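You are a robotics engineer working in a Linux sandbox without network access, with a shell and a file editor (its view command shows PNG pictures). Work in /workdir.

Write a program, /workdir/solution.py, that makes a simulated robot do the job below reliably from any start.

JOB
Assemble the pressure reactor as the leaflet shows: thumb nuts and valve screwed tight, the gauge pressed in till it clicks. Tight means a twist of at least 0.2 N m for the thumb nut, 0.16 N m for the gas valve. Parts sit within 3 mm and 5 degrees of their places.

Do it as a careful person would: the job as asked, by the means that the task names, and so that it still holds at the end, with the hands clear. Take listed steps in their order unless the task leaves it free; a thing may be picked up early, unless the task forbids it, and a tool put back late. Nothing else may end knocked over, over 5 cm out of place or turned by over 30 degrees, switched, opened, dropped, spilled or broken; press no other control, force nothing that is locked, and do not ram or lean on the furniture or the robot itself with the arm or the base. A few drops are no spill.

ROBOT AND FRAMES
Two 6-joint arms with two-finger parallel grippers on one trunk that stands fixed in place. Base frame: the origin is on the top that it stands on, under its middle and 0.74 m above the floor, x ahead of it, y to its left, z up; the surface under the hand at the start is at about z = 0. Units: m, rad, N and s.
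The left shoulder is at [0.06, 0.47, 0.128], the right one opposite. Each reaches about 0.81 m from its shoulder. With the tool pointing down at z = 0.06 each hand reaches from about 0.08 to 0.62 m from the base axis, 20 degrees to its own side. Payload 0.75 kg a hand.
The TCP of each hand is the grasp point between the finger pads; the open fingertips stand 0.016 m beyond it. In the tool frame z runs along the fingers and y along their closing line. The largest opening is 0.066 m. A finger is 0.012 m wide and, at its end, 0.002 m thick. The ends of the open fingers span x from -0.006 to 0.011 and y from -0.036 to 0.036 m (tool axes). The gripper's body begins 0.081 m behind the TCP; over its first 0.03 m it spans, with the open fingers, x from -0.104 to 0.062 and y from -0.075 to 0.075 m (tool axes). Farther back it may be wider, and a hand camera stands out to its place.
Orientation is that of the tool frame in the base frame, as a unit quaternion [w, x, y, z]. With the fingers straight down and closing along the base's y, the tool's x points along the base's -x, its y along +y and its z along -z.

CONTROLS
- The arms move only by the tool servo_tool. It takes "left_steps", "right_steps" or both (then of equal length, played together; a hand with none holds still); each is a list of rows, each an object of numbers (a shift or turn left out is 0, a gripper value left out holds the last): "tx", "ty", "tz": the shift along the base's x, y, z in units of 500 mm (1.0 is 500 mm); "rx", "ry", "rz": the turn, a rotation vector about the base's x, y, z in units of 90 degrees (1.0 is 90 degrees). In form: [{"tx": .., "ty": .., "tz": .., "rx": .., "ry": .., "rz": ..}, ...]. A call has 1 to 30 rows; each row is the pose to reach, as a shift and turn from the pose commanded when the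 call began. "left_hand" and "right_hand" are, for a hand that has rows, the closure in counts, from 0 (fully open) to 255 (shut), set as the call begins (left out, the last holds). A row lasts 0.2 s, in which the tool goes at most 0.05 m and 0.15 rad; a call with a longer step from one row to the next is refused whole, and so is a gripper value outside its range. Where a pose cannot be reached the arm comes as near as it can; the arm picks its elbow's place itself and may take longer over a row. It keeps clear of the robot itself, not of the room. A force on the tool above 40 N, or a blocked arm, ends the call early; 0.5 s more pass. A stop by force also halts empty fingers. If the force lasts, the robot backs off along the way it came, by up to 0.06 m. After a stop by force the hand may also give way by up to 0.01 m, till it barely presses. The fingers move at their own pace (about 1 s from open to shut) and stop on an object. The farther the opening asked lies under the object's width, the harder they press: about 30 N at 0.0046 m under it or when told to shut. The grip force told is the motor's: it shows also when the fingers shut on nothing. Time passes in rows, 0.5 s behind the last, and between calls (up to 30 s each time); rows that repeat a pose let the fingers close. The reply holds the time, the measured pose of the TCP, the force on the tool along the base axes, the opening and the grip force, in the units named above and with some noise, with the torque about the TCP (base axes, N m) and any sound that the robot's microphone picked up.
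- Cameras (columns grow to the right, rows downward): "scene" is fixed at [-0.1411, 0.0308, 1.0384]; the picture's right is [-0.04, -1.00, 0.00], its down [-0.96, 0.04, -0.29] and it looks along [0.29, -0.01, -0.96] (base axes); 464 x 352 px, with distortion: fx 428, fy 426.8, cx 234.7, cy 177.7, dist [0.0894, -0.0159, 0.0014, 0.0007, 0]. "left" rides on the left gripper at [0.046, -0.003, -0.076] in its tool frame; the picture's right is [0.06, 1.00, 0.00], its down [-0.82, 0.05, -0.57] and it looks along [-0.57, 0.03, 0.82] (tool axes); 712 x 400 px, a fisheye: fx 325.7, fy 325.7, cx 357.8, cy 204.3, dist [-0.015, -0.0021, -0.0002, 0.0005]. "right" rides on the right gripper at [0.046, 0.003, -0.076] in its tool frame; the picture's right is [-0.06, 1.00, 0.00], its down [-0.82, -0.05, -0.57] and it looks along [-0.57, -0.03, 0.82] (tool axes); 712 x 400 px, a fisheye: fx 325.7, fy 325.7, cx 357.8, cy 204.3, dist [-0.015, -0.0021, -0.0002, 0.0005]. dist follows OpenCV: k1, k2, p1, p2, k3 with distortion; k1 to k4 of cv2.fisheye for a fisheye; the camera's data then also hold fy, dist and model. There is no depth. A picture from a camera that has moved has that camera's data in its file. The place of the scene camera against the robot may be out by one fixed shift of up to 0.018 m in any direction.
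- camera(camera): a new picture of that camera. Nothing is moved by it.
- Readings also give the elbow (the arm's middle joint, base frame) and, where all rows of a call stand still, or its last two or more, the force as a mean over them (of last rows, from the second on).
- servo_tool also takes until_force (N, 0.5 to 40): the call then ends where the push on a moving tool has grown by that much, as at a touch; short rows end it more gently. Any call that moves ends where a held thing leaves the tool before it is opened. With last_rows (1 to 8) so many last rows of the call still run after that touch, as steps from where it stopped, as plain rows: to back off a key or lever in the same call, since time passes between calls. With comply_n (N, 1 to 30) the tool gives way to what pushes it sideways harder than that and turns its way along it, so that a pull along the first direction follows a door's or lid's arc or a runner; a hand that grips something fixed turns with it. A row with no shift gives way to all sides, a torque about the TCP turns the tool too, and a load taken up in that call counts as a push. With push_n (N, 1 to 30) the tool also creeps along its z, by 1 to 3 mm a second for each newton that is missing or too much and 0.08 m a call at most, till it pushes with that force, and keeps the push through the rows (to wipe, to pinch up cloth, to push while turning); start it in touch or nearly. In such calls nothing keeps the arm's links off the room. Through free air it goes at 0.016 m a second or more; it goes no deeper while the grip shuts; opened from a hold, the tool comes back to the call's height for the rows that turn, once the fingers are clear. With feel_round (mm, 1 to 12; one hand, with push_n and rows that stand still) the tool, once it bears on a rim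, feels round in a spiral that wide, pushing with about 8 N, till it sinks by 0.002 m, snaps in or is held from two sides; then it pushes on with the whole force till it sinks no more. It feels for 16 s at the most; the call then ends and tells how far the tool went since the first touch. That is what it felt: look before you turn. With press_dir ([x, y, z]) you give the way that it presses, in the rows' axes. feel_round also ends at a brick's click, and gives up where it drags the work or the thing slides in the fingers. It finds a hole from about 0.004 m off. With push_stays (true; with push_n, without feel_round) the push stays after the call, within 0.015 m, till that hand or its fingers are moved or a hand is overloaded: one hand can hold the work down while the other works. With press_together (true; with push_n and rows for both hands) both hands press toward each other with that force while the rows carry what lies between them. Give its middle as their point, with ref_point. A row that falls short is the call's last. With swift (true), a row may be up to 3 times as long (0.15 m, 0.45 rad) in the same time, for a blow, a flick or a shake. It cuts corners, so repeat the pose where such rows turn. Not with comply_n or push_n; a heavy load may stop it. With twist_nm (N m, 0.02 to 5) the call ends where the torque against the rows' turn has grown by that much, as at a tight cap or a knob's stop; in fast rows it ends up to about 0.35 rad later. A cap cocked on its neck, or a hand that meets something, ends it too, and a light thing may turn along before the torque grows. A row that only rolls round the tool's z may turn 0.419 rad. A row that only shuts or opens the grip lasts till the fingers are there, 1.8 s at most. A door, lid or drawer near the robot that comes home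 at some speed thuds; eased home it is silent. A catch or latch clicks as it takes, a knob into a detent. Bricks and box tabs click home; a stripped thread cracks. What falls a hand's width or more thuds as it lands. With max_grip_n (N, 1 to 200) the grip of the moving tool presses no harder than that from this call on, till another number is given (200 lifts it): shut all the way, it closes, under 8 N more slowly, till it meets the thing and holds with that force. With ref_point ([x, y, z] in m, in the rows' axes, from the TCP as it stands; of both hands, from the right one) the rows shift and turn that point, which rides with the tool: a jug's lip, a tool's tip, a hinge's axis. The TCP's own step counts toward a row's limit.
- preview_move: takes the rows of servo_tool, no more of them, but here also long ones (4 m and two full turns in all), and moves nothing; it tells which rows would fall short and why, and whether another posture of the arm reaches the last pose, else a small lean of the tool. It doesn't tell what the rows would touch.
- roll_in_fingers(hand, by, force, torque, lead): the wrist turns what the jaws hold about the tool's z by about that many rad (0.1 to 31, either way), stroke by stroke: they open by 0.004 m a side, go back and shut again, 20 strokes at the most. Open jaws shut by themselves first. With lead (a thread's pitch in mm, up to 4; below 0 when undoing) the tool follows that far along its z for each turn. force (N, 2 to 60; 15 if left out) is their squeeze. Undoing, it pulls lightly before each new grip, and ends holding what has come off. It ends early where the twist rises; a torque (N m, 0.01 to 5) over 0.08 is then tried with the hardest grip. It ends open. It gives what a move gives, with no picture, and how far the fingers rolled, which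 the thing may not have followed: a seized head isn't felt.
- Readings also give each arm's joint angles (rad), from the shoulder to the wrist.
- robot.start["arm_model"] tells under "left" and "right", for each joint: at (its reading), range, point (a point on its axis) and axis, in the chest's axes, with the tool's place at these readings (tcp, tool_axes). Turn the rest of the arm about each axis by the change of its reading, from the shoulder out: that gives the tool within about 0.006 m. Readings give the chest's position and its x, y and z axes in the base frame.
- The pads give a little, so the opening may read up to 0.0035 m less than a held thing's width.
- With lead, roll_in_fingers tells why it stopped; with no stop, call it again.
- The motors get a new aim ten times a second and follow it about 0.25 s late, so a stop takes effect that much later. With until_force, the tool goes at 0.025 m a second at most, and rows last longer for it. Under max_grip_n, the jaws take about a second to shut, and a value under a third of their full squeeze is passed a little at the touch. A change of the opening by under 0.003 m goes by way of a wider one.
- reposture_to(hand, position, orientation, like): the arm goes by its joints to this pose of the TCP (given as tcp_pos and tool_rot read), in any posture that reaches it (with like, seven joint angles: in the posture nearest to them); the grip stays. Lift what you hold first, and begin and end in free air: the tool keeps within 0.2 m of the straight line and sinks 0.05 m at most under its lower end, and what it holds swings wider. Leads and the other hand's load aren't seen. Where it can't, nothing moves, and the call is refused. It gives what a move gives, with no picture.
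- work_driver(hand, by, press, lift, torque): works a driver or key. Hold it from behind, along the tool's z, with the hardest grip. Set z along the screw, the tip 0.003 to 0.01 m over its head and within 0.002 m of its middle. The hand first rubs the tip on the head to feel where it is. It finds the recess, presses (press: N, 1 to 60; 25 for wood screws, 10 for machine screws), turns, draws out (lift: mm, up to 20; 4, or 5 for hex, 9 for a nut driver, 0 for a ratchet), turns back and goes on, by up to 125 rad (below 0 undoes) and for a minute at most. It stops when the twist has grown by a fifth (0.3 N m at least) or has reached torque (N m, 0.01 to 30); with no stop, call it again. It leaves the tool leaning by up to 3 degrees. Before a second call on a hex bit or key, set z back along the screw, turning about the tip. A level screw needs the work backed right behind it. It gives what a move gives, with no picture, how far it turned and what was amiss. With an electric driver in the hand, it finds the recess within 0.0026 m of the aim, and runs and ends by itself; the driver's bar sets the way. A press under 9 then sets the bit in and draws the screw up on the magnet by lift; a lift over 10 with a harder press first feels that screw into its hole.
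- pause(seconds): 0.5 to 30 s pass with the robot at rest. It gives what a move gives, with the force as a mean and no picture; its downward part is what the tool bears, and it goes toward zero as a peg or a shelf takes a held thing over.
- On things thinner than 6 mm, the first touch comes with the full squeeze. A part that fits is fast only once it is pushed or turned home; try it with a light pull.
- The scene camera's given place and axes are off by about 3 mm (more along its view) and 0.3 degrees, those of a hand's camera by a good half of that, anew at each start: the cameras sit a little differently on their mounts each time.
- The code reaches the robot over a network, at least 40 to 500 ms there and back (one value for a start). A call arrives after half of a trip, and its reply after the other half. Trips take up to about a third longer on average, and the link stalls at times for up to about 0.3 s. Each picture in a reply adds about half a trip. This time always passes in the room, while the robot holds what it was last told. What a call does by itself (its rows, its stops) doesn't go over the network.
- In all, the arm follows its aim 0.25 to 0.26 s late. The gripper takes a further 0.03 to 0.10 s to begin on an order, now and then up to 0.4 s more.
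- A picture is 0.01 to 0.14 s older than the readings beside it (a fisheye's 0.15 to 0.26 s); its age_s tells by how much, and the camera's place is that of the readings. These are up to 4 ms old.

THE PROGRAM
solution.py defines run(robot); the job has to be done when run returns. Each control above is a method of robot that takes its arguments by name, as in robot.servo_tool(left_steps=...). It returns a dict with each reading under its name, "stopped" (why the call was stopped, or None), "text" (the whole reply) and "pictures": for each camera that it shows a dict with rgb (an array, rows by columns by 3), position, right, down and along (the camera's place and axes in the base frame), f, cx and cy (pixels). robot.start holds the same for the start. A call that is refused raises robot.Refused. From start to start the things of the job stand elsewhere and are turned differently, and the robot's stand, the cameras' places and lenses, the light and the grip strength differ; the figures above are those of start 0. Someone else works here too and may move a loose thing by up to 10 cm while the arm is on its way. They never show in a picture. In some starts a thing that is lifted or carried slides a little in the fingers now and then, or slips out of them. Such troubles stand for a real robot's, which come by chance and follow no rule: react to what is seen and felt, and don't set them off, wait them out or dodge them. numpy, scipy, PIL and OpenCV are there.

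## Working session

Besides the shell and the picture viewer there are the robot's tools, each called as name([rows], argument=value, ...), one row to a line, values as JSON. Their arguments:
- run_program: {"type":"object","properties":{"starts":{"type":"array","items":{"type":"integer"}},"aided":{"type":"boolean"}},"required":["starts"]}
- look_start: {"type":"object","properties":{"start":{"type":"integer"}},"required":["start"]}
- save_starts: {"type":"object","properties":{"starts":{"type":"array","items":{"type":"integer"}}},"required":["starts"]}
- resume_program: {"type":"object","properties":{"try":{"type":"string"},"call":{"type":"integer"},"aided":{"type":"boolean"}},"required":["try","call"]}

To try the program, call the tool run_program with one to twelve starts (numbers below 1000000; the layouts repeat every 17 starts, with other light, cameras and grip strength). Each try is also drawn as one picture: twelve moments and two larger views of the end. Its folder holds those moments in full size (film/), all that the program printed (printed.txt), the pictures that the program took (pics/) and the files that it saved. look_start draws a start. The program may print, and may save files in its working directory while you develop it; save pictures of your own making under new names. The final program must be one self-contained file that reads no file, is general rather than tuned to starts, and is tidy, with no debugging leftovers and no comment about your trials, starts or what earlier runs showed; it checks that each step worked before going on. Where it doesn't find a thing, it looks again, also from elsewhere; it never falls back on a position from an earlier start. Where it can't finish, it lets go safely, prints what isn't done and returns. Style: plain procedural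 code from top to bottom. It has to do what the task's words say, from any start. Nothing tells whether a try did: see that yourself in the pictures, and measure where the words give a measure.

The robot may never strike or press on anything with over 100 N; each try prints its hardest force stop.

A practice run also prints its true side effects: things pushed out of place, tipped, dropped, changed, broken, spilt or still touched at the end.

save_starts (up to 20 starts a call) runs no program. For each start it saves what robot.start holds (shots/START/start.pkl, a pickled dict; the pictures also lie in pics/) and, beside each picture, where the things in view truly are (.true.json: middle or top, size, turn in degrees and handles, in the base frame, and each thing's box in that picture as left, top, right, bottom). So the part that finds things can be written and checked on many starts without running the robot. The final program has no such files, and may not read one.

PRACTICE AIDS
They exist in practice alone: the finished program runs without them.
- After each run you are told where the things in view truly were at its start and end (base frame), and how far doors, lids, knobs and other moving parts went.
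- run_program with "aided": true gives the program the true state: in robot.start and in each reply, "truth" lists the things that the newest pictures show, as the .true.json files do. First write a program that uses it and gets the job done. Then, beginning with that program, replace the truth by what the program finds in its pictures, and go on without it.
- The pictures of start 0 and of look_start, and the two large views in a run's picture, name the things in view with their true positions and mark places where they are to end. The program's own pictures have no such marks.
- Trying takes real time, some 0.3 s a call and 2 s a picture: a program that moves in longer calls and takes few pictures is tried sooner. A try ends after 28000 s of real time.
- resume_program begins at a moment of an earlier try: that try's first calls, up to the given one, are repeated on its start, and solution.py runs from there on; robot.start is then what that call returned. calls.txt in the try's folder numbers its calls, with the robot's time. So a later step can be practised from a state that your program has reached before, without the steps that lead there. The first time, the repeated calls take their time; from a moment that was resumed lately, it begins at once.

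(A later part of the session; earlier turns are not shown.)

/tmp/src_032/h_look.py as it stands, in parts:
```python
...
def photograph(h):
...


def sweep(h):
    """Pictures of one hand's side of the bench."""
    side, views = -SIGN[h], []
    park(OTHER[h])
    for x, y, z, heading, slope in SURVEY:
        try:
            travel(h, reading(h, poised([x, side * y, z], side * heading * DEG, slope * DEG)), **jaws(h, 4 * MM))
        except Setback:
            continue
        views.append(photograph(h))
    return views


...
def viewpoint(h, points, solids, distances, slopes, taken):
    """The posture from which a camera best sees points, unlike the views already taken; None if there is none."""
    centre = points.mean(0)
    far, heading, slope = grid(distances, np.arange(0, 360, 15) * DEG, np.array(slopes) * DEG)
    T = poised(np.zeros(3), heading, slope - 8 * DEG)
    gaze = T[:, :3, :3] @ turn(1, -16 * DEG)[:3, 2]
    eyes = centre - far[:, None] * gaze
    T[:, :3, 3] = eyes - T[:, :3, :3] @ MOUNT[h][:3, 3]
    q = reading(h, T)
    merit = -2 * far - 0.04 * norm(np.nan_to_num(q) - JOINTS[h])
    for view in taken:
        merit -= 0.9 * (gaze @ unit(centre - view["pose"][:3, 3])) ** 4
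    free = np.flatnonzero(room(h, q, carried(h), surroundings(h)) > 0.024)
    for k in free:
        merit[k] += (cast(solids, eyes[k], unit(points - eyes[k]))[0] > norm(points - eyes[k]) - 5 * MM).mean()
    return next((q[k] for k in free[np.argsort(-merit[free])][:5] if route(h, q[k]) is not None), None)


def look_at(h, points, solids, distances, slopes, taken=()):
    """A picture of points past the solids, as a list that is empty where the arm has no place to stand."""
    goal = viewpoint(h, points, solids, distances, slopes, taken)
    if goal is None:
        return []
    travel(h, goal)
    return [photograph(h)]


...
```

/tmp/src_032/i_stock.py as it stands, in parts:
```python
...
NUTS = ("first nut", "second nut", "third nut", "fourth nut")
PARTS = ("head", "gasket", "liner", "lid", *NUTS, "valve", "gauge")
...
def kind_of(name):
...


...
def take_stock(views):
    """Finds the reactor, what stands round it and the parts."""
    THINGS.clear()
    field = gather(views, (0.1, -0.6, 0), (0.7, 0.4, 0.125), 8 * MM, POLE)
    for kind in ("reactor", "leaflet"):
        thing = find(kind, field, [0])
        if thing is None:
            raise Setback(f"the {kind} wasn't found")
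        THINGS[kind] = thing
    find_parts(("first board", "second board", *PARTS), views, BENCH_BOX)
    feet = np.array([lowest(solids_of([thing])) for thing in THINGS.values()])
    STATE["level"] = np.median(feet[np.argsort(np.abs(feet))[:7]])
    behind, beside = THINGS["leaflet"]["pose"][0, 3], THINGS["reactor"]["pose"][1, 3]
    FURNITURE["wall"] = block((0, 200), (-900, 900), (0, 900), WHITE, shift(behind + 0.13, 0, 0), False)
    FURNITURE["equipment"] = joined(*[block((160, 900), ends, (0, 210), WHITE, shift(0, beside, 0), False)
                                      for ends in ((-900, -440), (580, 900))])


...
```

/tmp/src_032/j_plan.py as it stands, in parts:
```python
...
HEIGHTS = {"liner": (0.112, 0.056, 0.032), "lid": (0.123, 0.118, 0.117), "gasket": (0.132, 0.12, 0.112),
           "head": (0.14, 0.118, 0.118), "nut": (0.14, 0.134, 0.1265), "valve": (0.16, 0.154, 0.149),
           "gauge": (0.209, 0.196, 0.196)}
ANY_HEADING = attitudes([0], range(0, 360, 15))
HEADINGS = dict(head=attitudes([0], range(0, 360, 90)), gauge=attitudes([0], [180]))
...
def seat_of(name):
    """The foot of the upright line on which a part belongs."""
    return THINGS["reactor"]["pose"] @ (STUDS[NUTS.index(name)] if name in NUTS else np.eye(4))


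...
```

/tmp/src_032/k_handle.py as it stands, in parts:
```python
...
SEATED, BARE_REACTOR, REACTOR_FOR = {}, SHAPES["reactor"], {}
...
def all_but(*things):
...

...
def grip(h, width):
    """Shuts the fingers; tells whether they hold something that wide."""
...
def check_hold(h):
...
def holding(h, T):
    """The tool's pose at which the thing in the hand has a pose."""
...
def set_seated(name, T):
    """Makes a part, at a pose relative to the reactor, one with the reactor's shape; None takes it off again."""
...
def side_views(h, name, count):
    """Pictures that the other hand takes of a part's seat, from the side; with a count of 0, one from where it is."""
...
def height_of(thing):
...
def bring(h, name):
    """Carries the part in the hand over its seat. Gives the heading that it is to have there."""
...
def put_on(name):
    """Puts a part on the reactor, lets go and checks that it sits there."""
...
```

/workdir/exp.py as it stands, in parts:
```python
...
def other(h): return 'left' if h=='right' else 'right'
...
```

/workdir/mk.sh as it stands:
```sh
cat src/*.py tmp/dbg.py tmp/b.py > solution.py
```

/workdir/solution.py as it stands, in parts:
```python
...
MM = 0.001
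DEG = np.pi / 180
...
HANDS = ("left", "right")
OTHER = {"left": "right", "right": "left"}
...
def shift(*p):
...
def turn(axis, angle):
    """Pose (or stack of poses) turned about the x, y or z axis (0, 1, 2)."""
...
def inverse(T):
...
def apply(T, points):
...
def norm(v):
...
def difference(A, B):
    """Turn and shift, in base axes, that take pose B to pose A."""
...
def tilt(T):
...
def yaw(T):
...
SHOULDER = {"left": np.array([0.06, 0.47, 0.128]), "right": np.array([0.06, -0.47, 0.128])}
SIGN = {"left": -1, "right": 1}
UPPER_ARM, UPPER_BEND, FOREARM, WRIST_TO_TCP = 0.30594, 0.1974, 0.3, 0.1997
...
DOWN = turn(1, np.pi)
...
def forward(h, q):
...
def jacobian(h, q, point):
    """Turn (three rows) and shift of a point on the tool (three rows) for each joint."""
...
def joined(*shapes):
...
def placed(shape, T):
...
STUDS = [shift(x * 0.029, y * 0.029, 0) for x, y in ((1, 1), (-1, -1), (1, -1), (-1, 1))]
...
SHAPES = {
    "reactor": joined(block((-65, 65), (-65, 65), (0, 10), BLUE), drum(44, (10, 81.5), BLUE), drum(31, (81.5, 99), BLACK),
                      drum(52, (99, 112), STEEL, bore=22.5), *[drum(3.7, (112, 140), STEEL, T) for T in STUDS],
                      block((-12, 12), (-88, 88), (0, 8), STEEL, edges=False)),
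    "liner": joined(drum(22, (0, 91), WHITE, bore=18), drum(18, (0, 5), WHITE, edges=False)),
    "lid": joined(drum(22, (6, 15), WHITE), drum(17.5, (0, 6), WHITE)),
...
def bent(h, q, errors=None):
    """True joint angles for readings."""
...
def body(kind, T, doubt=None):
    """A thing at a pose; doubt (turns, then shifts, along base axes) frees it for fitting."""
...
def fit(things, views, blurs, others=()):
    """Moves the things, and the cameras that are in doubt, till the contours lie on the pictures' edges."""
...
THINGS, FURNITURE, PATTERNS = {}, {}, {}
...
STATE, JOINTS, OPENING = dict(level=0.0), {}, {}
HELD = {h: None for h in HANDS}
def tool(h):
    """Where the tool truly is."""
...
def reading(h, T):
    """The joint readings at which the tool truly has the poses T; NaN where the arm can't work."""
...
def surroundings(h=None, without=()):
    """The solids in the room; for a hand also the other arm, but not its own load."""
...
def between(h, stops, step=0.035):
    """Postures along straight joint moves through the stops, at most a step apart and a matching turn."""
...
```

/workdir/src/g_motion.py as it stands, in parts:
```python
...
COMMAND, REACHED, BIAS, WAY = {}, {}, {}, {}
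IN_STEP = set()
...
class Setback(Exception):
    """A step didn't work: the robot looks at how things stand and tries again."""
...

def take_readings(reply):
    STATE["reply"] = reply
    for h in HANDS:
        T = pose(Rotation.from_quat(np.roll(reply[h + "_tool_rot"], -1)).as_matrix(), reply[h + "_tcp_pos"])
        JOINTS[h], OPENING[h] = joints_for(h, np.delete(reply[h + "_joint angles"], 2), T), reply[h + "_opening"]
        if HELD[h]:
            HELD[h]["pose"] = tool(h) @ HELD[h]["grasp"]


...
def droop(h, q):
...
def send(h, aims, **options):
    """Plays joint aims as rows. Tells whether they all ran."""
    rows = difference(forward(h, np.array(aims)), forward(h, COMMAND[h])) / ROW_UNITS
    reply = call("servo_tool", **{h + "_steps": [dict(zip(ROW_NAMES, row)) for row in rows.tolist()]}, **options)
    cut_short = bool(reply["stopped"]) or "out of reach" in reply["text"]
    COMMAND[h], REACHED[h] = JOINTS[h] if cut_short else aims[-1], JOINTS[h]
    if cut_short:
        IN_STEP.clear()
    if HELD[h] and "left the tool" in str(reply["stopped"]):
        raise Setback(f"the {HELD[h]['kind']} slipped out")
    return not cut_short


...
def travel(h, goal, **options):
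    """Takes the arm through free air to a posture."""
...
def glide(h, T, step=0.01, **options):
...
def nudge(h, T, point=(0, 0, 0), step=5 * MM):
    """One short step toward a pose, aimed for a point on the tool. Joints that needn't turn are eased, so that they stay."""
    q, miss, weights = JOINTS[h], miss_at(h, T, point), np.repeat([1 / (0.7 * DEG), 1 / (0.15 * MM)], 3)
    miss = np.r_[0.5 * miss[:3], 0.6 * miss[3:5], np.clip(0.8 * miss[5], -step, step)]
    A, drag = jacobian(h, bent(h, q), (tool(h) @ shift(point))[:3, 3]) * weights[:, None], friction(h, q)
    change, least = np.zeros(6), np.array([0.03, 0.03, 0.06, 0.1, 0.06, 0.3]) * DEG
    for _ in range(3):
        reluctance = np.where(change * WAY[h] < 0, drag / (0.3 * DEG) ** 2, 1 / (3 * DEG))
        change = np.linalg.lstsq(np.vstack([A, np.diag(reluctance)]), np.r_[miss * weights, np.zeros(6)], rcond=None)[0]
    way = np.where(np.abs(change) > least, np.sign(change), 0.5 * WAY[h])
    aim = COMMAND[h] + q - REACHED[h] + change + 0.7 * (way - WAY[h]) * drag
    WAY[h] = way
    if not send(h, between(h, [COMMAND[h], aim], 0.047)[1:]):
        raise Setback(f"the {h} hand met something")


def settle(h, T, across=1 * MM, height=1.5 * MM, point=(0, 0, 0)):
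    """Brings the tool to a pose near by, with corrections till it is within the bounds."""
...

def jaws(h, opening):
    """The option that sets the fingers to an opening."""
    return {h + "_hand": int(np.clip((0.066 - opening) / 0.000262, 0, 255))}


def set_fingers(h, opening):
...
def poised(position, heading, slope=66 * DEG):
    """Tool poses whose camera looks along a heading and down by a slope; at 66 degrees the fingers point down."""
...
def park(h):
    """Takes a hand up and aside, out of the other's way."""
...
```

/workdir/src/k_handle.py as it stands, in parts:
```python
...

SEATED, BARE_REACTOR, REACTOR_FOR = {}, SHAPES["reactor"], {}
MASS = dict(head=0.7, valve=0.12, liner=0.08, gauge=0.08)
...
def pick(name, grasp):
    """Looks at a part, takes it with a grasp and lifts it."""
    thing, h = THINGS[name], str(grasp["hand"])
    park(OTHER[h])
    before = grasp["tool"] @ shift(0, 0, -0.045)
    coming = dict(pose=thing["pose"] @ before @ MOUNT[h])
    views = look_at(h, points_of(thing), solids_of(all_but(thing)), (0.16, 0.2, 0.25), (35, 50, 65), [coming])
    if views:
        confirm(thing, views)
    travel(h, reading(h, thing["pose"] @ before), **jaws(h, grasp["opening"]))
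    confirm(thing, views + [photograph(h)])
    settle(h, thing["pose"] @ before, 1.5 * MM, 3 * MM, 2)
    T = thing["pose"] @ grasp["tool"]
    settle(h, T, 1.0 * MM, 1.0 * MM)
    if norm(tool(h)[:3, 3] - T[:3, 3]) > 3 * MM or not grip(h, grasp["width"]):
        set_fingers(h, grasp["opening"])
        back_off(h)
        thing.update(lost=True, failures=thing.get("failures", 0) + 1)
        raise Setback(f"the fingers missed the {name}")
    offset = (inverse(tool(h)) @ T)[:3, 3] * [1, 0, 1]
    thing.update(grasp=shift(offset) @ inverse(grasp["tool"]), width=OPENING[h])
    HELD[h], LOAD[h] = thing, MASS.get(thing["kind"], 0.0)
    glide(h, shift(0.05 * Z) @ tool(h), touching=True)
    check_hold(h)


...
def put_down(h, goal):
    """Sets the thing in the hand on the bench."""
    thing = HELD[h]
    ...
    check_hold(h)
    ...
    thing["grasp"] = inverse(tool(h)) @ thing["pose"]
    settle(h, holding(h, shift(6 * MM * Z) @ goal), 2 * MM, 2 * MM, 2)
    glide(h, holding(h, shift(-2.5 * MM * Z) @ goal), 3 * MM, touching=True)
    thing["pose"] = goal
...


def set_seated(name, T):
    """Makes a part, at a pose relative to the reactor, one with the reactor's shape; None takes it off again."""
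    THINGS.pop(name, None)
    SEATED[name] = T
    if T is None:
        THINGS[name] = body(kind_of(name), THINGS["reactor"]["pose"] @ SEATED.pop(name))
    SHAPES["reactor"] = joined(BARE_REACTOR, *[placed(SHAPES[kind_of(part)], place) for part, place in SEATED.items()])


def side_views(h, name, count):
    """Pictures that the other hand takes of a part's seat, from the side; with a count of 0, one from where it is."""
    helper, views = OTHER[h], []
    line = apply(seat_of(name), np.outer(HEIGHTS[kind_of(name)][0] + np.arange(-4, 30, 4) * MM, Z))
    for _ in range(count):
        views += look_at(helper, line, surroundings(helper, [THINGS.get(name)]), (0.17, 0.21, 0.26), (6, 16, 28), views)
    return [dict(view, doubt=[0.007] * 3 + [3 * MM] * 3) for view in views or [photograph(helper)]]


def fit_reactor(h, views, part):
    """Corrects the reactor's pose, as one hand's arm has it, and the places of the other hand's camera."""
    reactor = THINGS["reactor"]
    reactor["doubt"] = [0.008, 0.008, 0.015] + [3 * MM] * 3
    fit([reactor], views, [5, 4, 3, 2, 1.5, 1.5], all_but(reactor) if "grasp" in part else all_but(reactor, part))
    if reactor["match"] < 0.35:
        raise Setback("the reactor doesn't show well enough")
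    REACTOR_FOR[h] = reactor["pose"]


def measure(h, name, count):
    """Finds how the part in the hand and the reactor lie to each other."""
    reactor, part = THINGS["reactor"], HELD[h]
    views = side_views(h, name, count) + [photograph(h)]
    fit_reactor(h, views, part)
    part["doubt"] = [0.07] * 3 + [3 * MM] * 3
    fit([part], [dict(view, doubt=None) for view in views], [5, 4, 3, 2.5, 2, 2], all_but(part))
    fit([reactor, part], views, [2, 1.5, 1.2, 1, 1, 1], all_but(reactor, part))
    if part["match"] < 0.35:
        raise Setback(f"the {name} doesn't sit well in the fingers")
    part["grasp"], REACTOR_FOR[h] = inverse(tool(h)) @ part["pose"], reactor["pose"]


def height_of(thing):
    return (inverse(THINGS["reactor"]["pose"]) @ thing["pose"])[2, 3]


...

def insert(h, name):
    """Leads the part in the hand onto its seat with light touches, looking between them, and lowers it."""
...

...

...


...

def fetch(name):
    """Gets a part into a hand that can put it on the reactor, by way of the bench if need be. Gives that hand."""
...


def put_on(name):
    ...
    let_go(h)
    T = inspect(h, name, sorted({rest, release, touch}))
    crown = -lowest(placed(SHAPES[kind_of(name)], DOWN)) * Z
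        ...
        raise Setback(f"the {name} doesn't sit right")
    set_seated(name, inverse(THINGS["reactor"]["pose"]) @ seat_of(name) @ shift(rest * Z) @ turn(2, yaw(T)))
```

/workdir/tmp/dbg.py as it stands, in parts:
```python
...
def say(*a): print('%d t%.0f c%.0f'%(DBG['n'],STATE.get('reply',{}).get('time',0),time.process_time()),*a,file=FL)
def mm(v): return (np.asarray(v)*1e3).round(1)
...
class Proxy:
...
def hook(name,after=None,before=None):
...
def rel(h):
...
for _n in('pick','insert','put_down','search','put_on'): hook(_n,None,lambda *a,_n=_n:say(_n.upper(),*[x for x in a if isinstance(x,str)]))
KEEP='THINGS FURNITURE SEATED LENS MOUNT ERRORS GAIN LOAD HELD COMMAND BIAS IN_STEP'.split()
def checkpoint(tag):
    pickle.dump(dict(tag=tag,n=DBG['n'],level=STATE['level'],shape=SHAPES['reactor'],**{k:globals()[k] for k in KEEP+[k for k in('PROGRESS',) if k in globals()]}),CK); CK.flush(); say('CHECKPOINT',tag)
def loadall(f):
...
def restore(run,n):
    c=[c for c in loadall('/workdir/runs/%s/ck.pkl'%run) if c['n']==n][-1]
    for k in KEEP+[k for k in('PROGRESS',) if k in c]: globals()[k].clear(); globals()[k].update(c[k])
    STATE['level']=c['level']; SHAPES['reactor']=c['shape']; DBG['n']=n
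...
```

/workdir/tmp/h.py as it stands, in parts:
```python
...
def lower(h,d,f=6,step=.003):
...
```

```bash
cd /workdir; python3 - <<'E'
def sub(f,a,b,n=1):
    s=open(f).read(); assert s.count(a)>=1,(f,a); open(f,'w').write(s.replace(a,b) if n==0 else s.replace(a,b,n))
f='src/g_motion.py'
sub(f,'[1 / (0.7 * DEG), 1 / (0.15 * MM)]','[1 / (0.5 * DEG), 1 / (0.15 * MM)]')
sub(f,'drag / (0.3 * DEG) ** 2','drag / (0.35 * DEG) ** 2')
sub(f,'''    take_readings(reply)
    return reply
''','''    take_readings(reply)
    STATE["clicked"] = STATE.get("clicked") or "click" in reply["text"]
    return reply
''')
sub(f,'''    if HELD[h] and "left the tool" in str(reply["stopped"]):
        raise Setback(f"the {HELD[h]['kind']} slipped out")
''','''    if "left the tool" in str(reply["stopped"]):
        raise Setback("a part slipped out of the fingers")
''')
sub(f,'''def jaws(h''','''def eased(h):
    """The aim at which no joint is pressed to turn either way."""
    WAY[h] = np.zeros(6)
    return JOINTS[h] - droop(h, JOINTS[h]) + BIAS[h]


def ease_off(h):
    send(h, between(h, [COMMAND[h], eased(h)], 0.047)[1:])


def jaws(h''')
open(f,'a').write('''

def make_way(h):
    """Parks the other hand, and this one before it if it is in the way."""
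    try:
        park(OTHER[h])
    except Setback:
        park(h)
        park(OTHER[h])
''')
f='src/h_look.py'
sub(f,'park(OTHER[h])','make_way(h)')
sub(f,'''    T = poised(np.zeros(3), heading, slope - 8 * DEG)
    gaze = T[:, :3, :3] @ turn(1, -16 * DEG)[:3, 2]
''','''    T = poised(np.zeros(3), heading, slope)
    gaze = T[:, :3, :3] @ turn(1, -24 * DEG)[:3, 2]
''')
sub(f,'''    goal = viewpoint(h, points''','''    if OPENING[h] < 0.06:
        set_fingers(h, 0.066)
    goal = viewpoint(h, points''')
f='src/i_stock.py'
sub(f,'park(OTHER[h])','make_way(h)')
sub(f,'''    behind, beside =''','''    STATE["reactor"] = THINGS["reactor"]["pose"]
    behind, beside =''')
f='src/k_handle.py'
s=open(f).read()
s=s.replace('SEATED, BARE_REACTOR, REACTOR_FOR = {}, SHAPES["reactor"], {}','SEATED, BARE_REACTOR = {}, SHAPES["reactor"]')
s=s.replace('park(OTHER[h])','make_way(h)')
s=s.replace('''    settle(h, thing["pose"] @ before, 1.5 * MM, 3 * MM, 2)
    T = thing["pose"] @ grasp["tool"]
    settle(h, T, 1.0 * MM, 1.0 * MM)
''','''    settle(h, thing["pose"] @ before, 2 * MM, 4 * MM)
    T = thing["pose"] @ grasp["tool"]
    settle(h, T, 1 * MM, 1 * MM)
''')
s=s.replace('''thing.update(grasp=shift(offset) @ inverse(grasp["tool"]), width=OPENING[h])''','''thing.update(grasp=shift(offset) @ inverse(grasp["tool"]), width=OPENING[h], origin=thing["pose"])''')
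s=s.replace('''    settle(h, holding(h, shift(6 * MM * Z) @ goal), 2 * MM, 2 * MM, 2)
''','''    settle(h, holding(h, shift(6 * MM * Z) @ goal), 2 * MM, 3 * MM)
''')
a=s.index('def side_views'); b=s.index('def height_of')
s=s[:a]+'''def side_views(h, name, count):
    """Pictures that the other hand takes of a part's seat, from the side; with a count of 0, one from where it is."""
    helper, views = OTHER[h], []
    line = apply(seat_of(name), np.outer(HEIGHTS[kind_of(name)][0] + np.arange(-8, 26, 4) * MM, Z))
    for _ in range(count):
        views += look_at(helper, line, surroundings(helper, [THINGS.get(name)]), (0.17, 0.21, 0.26), (6, 16, 28), views)
    return [dict(view, doubt=[0.007] * 3 + [3 * MM] * 3, drift=forward(h, bent(h, view["q"][h])) @ inverse(tool(h)))
            for view in views or [photograph(helper)]]


def fit_reactor(views):
    """Finds the reactor's pose as the arm that took the last picture has it, and the other camera's places."""
    reactor = THINGS["reactor"]
    reactor.update(pose=STATE["reactor"], doubt=[0.006, 0.006, 0.012] + [3 * MM] * 3)
    fit([reactor], views, [5, 4, 3, 2.5, 2, 1.5], all_but(reactor))
    if reactor["match"] < 0.35 or norm(difference(reactor["pose"], STATE["reactor"])[3:]) > 10 * MM:
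        reactor["pose"] = STATE["reactor"]
        raise Setback("the reactor doesn't show well enough")


def measure(h, name, count):
    """Finds how the part in the hand and the reactor lie to each other."""
    reactor, part = THINGS["reactor"], HELD[h]
    views = side_views(h, name, count) + [photograph(h)]
    check_hold(h)
    fit_reactor(views)
    part["doubt"] = [0.07] * 3 + [3 * MM] * 3
    fit([part], [dict(view, doubt=None) for view in views], [5, 4, 3, 2.5, 2, 2], all_but(part))
    fit([reactor, part], views, [2, 1.5, 1.2, 1.2], all_but(reactor, part))
    if part["match"] < 0.35:
        raise Setback(f"the {name} doesn't sit well in the fingers")
    part["grasp"] = inverse(tool(h)) @ part["pose"]


'''+s[b:]
a=s.index('def insert'); b=s.index('def fetch')
s=s[:a]+'''def lower(h, line, height, patience=7 * MM):
    """Lowers the part in the hand along a line in short steps, to a height or till it has stood fast for a while."""
    part, stalled = HELD[h], 0
    while height_of(part) > height + 0.7 * MM and stalled < patience and not STATE["clicked"]:
        before = height_of(part)
        nudge(h, holding(h, line @ shift((before - 5 * MM) * Z)), part["grasp"][:3, 3], 2 * MM)
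        check_hold(h)
        stalled = max(0, stalled + 2 * MM - 1.2 * (before - height_of(part)))


def insert(h, name):
    """Leads the part in the hand onto its seat with light touches, looking between them, and lowers it."""
    part, (touch, release, _) = HELD[h], HEIGHTS[kind_of(name)]
    heading = bring(h, name)

    def hover(height):
        settle(h, holding(h, seat_of(name) @ heading @ shift(height * Z)), 1.5 * MM, 2.5 * MM, part["grasp"][:3, 3])

    hover(touch + 16 * MM)
    measure(h, name, 2)
    for attempt in range(10):
        hover(touch + 7 * MM)
        measure(h, name, 2 * (attempt == 5))
        line = seat_of(name) @ shift(*turn(2, 2.4 * attempt)[:3, 0] * 0.6 * MM * np.sqrt(max(attempt - 1, 0))) @ heading
        STATE["clicked"] = False
        lower(h, line, touch - 5 * MM)
        if height_of(part) < touch - 3.5 * MM:
            if height_of(part) > release + 10 * MM:
                glide(h, shift((release + 4 * MM - height_of(part)) * Z) @ tool(h), 4 * MM, touching=True)
            if name == "gauge":
                lower(h, line, release - 4 * MM, 22 * MM)
            else:
                lower(h, line, release, 5 * MM)
            if STATE["clicked"] if name == "gauge" else height_of(part) < release + 3 * MM:
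                return ease_off(h)
        glide(h, shift((touch + 10 * MM - height_of(part)) * Z) @ tool(h), 4 * MM, touching=True)
    raise Setback(f"the {name} didn't go in")


def inspect(h, name, heights):
    """Looks at a part that should be on its seat, best at the first of the heights. Gives its pose relative to the seat."""
    heading = turn(2, yaw(inverse(seat_of(name)) @ THINGS[name]["pose"]))
    views = side_views(h, name, 0) + [photograph(h)]
    set_seated(name, shift(heights[0] * Z) @ heading)
    try:
        fit_reactor(views)
    finally:
        set_seated(name, None)
    part = THINGS[name]
    trials = [body(part["kind"], seat_of(name) @ shift(height * Z) @ heading, [0.04, 0.04, 0.1] + [2 * MM] * 3) for height in heights]
    for trial in trials:
        fit([trial], [dict(view, doubt=None) for view in views], [3, 2.5, 2, 1.5, 1.2, 1.2], all_but(part))
    best = max(trials, key=lambda trial: trial["match"] + 0.05 * (trial is trials[0]))
    if best["match"] < 0.35:
        part["lost"] = True
        raise Setback(f"the {name} doesn't show on its seat")
    part["pose"] = best["pose"]
    return inverse(seat_of(name)) @ best["pose"]


'''+s[b:]
s=s.replace('''    T = inspect(h, name, sorted({rest, release, touch}))''','''    T = inspect(h, name, [rest, *{release, touch} - {rest}])''')
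s=s.replace('''    set_seated(name, inverse(THINGS["reactor"]["pose"]) @ seat_of(name) @ shift(rest * Z) @ turn(2, yaw(T)))''','''    set_seated(name, shift(rest * Z) @ turn(2, yaw(T)))''')
a=s.index('def set_seated'); b=s.index('def side_views')
s=s[:a]+'''def set_seated(name, T):
    """Makes a part, at a pose relative to its seat, one with the reactor's shape; None takes it off again."""
    THINGS.pop(name, None)
    if T is None:
        THINGS[name] = body(kind_of(name), seat_of(name) @ SEATED.pop(name))
    else:
        SEATED[name] = T
    SHAPES["reactor"] = joined(BARE_REACTOR, *[placed(SHAPES[kind_of(part)], SEATS[part] @ place) for part, place in SEATED.items()])


'''+s[b:]
open(f,'w').write(s)
f='src/j_plan.py'
sub(f,'''    return THINGS["reactor"]["pose"] @ (STUDS[NUTS.index(name)] if name in NUTS else np.eye(4))''','''    return THINGS["reactor"]["pose"] @ SEATS[name]''')
sub(f,'''ANY_HEADING =''','''SEATS = {name: STUDS[NUTS.index(name)] if name in NUTS else np.eye(4) for name in PARTS}
ANY_HEADING =''')
open('src/l_screw.py','w').write('''

# ---------------------------------------------------------------- screwing

# For turning a part: the fingertips' height, the part's width, and how far it surely runs free (rad).
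THREADS = dict(nut=(0.148, 25.2 * MM, 30), valve=(0.181, 25.2 * MM, 12))
TURNED = {name: 0.0 for name in PARTS}
FULL_ROLL, PITCH = 2.7, 1.25 * MM


def upright(h, tips):
    """The posture with the fingertips at a place, and the tool as near to upright as the arm's reach allows."""
    outward = tips - SHOULDER[h]
    leans = turn(2, np.arctan2(outward[1], outward[0])) @ turn(1, -np.arange(0, 14, 0.5) * DEG)
    q = reading(h, shift(tips) @ leans @ DOWN @ shift(0, 0, -0.016))
    return q[np.argmax(q[:, 2] > UPPER_BEND + 19 * DEG)]


def rolled(h, q, roll):
    """The tool's pose in a posture, with the wrist at a roll, counted clockwise."""
    return forward(h, bent(h, np.r_[q[:5], SIGN[h] * roll]))


def roll_of(h):
    return SIGN[h] * JOINTS[h][5]


def spin(h, angle, drop=0.0):
    """Rolls the wrist, with the other joints eased but for a light push down."""
    start = eased(h)
    start[:5] += np.linalg.lstsq(jacobian(h, start, tool(h)[:3, 3])[:, :5], np.r_[np.zeros(5), -drop], rcond=None)[0]
    start[5] = COMMAND[h][5]
    rolls = np.linspace(0, SIGN[h] * angle, int(abs(angle) / 0.38) + 2)[1:]
    if not send(h, [*between(h, [COMMAND[h], start], 0.047)[1:], *start + np.outer(rolls, np.eye(6)[5])]):
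        raise Setback(f"the {h} wrist was held up")


def twist_felt(h):
    """The torque with which the work resists a clockwise turn."""
    return -np.dot(STATE["reply"][h + "_wrist_torque"], forward(h, JOINTS[h])[:3, 2])


def first_roll(h, name, q):
    """The roll at which a stroke begins: far back, and for the valve square to its flats."""
    if name != "valve":
        return -FULL_ROLL
    ahead = yaw(rolled(h, q, -FULL_ROLL) @ DOWN) - yaw(seat_of(name) @ SEATED[name])
    return -FULL_ROLL + ahead % np.pi


def stroke(h, name, torque):
    """Turns the part between the fingers as far as the wrist goes, or till it resists with the torque. Tells if it did."""
    felt, width = 0, OPENING[h]
    while felt < torque and roll_of(h) < FULL_ROLL - 0.1:
        before, free = roll_of(h), THREADS[kind_of(name)][2] - TURNED[name]
        step = max(free, 0.9) if felt < 0.06 and torque < 0.12 else np.clip(6 * (torque - felt), 0.2, 0.4)
        spin(h, min(step, FULL_ROLL - before), 3 * MM)
        felt, gone = twist_felt(h), roll_of(h) - before
        TURNED[name] += gone
        height = max(SEATED[name][2, 3] - PITCH * gone / (2 * np.pi), HEIGHTS[kind_of(name)][2])
        set_seated(name, shift(height * Z) @ turn(2, yaw(SEATED[name]) - gone))
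        if abs(OPENING[h] - width) > 3 * MM:
            raise Setback(f"the fingers slid off the {name}")
    return felt >= torque


def screw(name, torque):
    """Turns a nut or the valve down, stroke by stroke, till it resists with the torque."""
    height, width, _ = THREADS[kind_of(name)]
    tips = (seat_of(name) @ shift(height * Z))[:3, 3]
    h, clear = min(HANDS, key=lambda h: norm(SHOULDER[h] - tips)), 0.036 * Z
    make_way(h)
    q = upright(h, tips + clear)
    travel(h, np.r_[q[:5], SIGN[h] * first_roll(h, name, q)], **jaws(h, width + 16 * MM))
    fit_reactor([photograph(h)])
    tips = (seat_of(name) @ shift(height * Z))[:3, 3]
    try:
        for _ in range(16):
            q = upright(h, tips)
            settle(h, rolled(h, q, roll_of(h)), 1.2 * MM, 1.5 * MM, 0.016 * Z)
            if not grip(h, width):
                raise Setback(f"the fingers missed the {name}")
            tight = stroke(h, name, torque)
            tips[:2] += 0.5 * ((tool(h) @ shift(0.016 * Z))[:2, 3] - tips[:2])
            ease_off(h)
            set_fingers(h, width + 16 * MM)
            if tight:
                return
            if name == "valve":
                glide(h, rolled(h, upright(h, tips + 0.02 * Z), roll_of(h)))
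            spin(h, first_roll(h, name, q) - roll_of(h))
        raise Setback(f"the {name} doesn't get tight")
    finally:
        if OPENING[h] < width + 10 * MM:
            ease_off(h)
            set_fingers(h, width + 16 * MM)
        glide(h, rolled(h, upright(h, tips + clear), roll_of(h)), touching=True)
''')
s=open('tmp/dbg.py').read()
s=s.replace("HELD COMMAND BIAS IN_STEP'.split()","HELD COMMAND REACHED BIAS WAY IN_STEP TURNED'.split()")
s=s.replace("level=STATE['level'],","level=STATE['level'],anchor=STATE['reactor'],")
s=s.replace("    for k in KEEP+[k for k in('PROGRESS',) if k in c]: globals()[k].clear(); globals()[k].update(c[k])","    for k in [k for k in KEEP if k in c]: globals()[k].clear(); globals()[k].update(c[k])\n    STATE['reactor']=c.get('anchor',THINGS['reactor']['pose'])")
s+='''
def true_of(n):
    w={'nut':'thumb nut','valve':'gas valve','gauge':'pressure gauge','head':'reactor head','lid':'liner lid','liner':'white liner','gasket':'red gasket'}[kind_of(n)]
    T=[t for t in DBG['truth'] or [] if t['name']==w]
    if not T: return ''
    t=min(T,key=lambda t:norm(np.array(t['centre'][:2])-seat_of(n)[:2,3])); return 'TRUE %s %s yaw %s tilt %s z %s'%(n,t['centre'],t['yaw'],t['tilt'],t['foot_top_z'])
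def _sp(r,h,a,drop=0):
    n=DBG.get('name'); say('  spin %.2f felt %.3f lag %.2f turned %.1f'%(a,twist_felt(h),SIGN[h]*(COMMAND[h]-JOINTS[h])[5]/DEG,TURNED[n]),mm((inverse(seat_of(n))@tool(h)@shift(0,0,.016))[:3,3]),STATE['reply'][h+'_contact_force'],mm(OPENING[h]),true_of(n),true_of('head')[-28:])
hook('spin',_sp)
hook('screw',None,lambda n,t:(DBG.update(name=n),say('SCREW',n,t)))
def _nu(r,h,T,*a,**k):
    if not DBG['depth']: say('    nudge',rel(h),STATE['reply'][h+'_contact_force'],HELD[h] and true_of([k for k,v in THINGS.items() if v is HELD[h]][0]))
hook('nudge',_nu)
'''
open('tmp/dbg.py','w').write(s)
E
cat > tmp/b.py <<'E'
def run(robot):
    STATE['robot']=Proxy(robot); take_readings(robot.start); restore('032_start121',505)
    for n in NUTS: SEATED[n]=inverse(SEATS[n])@SEATED[n]
    for h in HANDS: REACHED[h]=JOINTS[h]; WAY[h]=np.zeros(6)
    STATE['reactor']=loadall('/workdir/runs/032_start121/ck.pkl')[0]['THINGS']['reactor']['pose']
    try:
        for t in (.08,.17,.26):
            for n in NUTS:
                try: screw(n,t)
                except Setback as e: say('FAIL',e); DBG['depth']=0
            checkpoint('nuts %s'%t)
        put_on('valve'); checkpoint('valve on')
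        screw('valve',.08); screw('valve',.21); checkpoint('valve tight')
        put_on('gauge'); checkpoint('gauge')
    except Exception: say(traceback.format_exc())
E
sh mk.sh; cat > tmp/t12.py <<'E'
import os,sys; os.chdir('/tmp'); sys.path.insert(0,'/workdir')
from solution import *
restore('032_start121',505)
v=loadall('/workdir/runs/032_start121/views.pkl')[-1]; JOINTS.update(v['q']); OPENING.update(v['opening'])
for n in NUTS: SEATED[n]=inverse(SEATS[n])@SEATED[n]
for n in NUTS:
    tips=(seat_of(n)@shift(.148*Z))[:3,3]; h=min(HANDS,key=lambda h:norm(SHOULDER[h]-tips)); q=upright(h,tips); print(n,h,q/DEG,tilt(rolled(h,q,0)@DOWN)/DEG,mm((rolled(h,q,1)@shift(.016*Z))[:3,3]-tips))
set_seated('valve',shift(.154*Z)@turn(2,.5)); q=upright('left',seat_of('valve')[:3,3]+.181*Z); r=first_roll('left','valve',q); print(r,(inverse(seat_of('valve')@SEATED['valve'])@rolled('left',q,r)).round(2))
for x,y in ((.335,-.01),(.335,-.06)):
  for z in (.181,.217): q=upright('right',np.array([x,y,z])); print(q/DEG,tilt(rolled('right',q,0)@DOWN)/DEG)
E
python3 tmp/t12.py
```

```text
first nut left [54.23 16.41 80.3  -1.33 85.32  1.44] 0.0 [ 0. -0.  0.]
second nut left [64.41 20.41 74.31 -1.33 87.31  1.44] 0.0 [ 0. -0.  0.]
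third nut left [58.28 26.69 64.26 -1.33 91.08  1.44] 0.0 [ 0. -0.  0.]
fourth nut left [60.81 10.28 89.18 -1.33 82.57  1.44] 8.537736462515939e-07 [ 0. -0.  0.]
-1.550305171986371 [[-1.    0.   -0.01  0.  ]
 [-0.    1.    0.02 -0.  ]
 [ 0.01  0.02 -1.    0.04]
 [ 0.    0.    0.    1.  ]]
[ 59.04  42.72  30.33   2.34 105.91   1.54] 0.5000000053130966
[ 59.04  38.04  31.93   2.34 103.49   1.54] 6.000000007387249
[56.06 28.41 55.45  2.34 95.57  1.54] 8.537736462515939e-07
[ 56.06  30.39  45.13   2.34 103.91   1.54] 8.537736462515939e-07
```

```bash
cd /workdir && ls && wc -l src/*.py tmp/dbg.py tmp/b.py && cat mk.sh && cat tmp/b.py && ls runs | tail -12
```

```text
body.py
boxfit.py
cal1.py
cal2.py
dev.py
exp.py
kin.py
lg.py
mk.sh
mont.py
pics
runs
shape.py
shots
solution.py
src
start0
tmp
vis0.py
  148 src/a_geom.py
  142 src/b_shapes.py
  122 src/c_camera.py
  144 src/d_fit.py
  162 src/e_find.py
  121 src/f_clear.py
  194 src/g_motion.py
   92 src/h_look.py
   71 src/i_stock.py
  142 src/j_plan.py
  244 src/k_handle.py
   97 src/l_screw.py
   88 tmp/dbg.py
   15 tmp/b.py
 1782 total
cat src/*.py tmp/dbg.py tmp/b.py > solution.py
def run(robot):
    STATE['robot']=Proxy(robot); take_readings(robot.start); restore('032_start121',505)
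    for n in NUTS: SEATED[n]=inverse(SEATS[n])@SEATED[n]
    for h in HANDS: REACHED[h]=JOINTS[h]; WAY[h]=np.zeros(6)
    STATE['reactor']=loadall('/workdir/runs/032_start121/ck.pkl')[0]['THINGS']['reactor']['pose']
    try:
        for t in (.08,.17,.26):
            for n in NUTS:
                try: screw(n,t)
                except Setback as e: say('FAIL',e); DBG['depth']=0
            checkpoint('nuts %s'%t)
        put_on('valve'); checkpoint('valve on')
        screw('valve',.08); screw('valve',.21); checkpoint('valve tight')
        put_on('gauge'); checkpoint('gauge')
    except Exception: say(traceback.format_exc())
030_start119
030_start122
031_start120
031_start121
031_start123
031_start124
032_start120
032_start121
032_start122
032_start125
033_start121
034_start121
```

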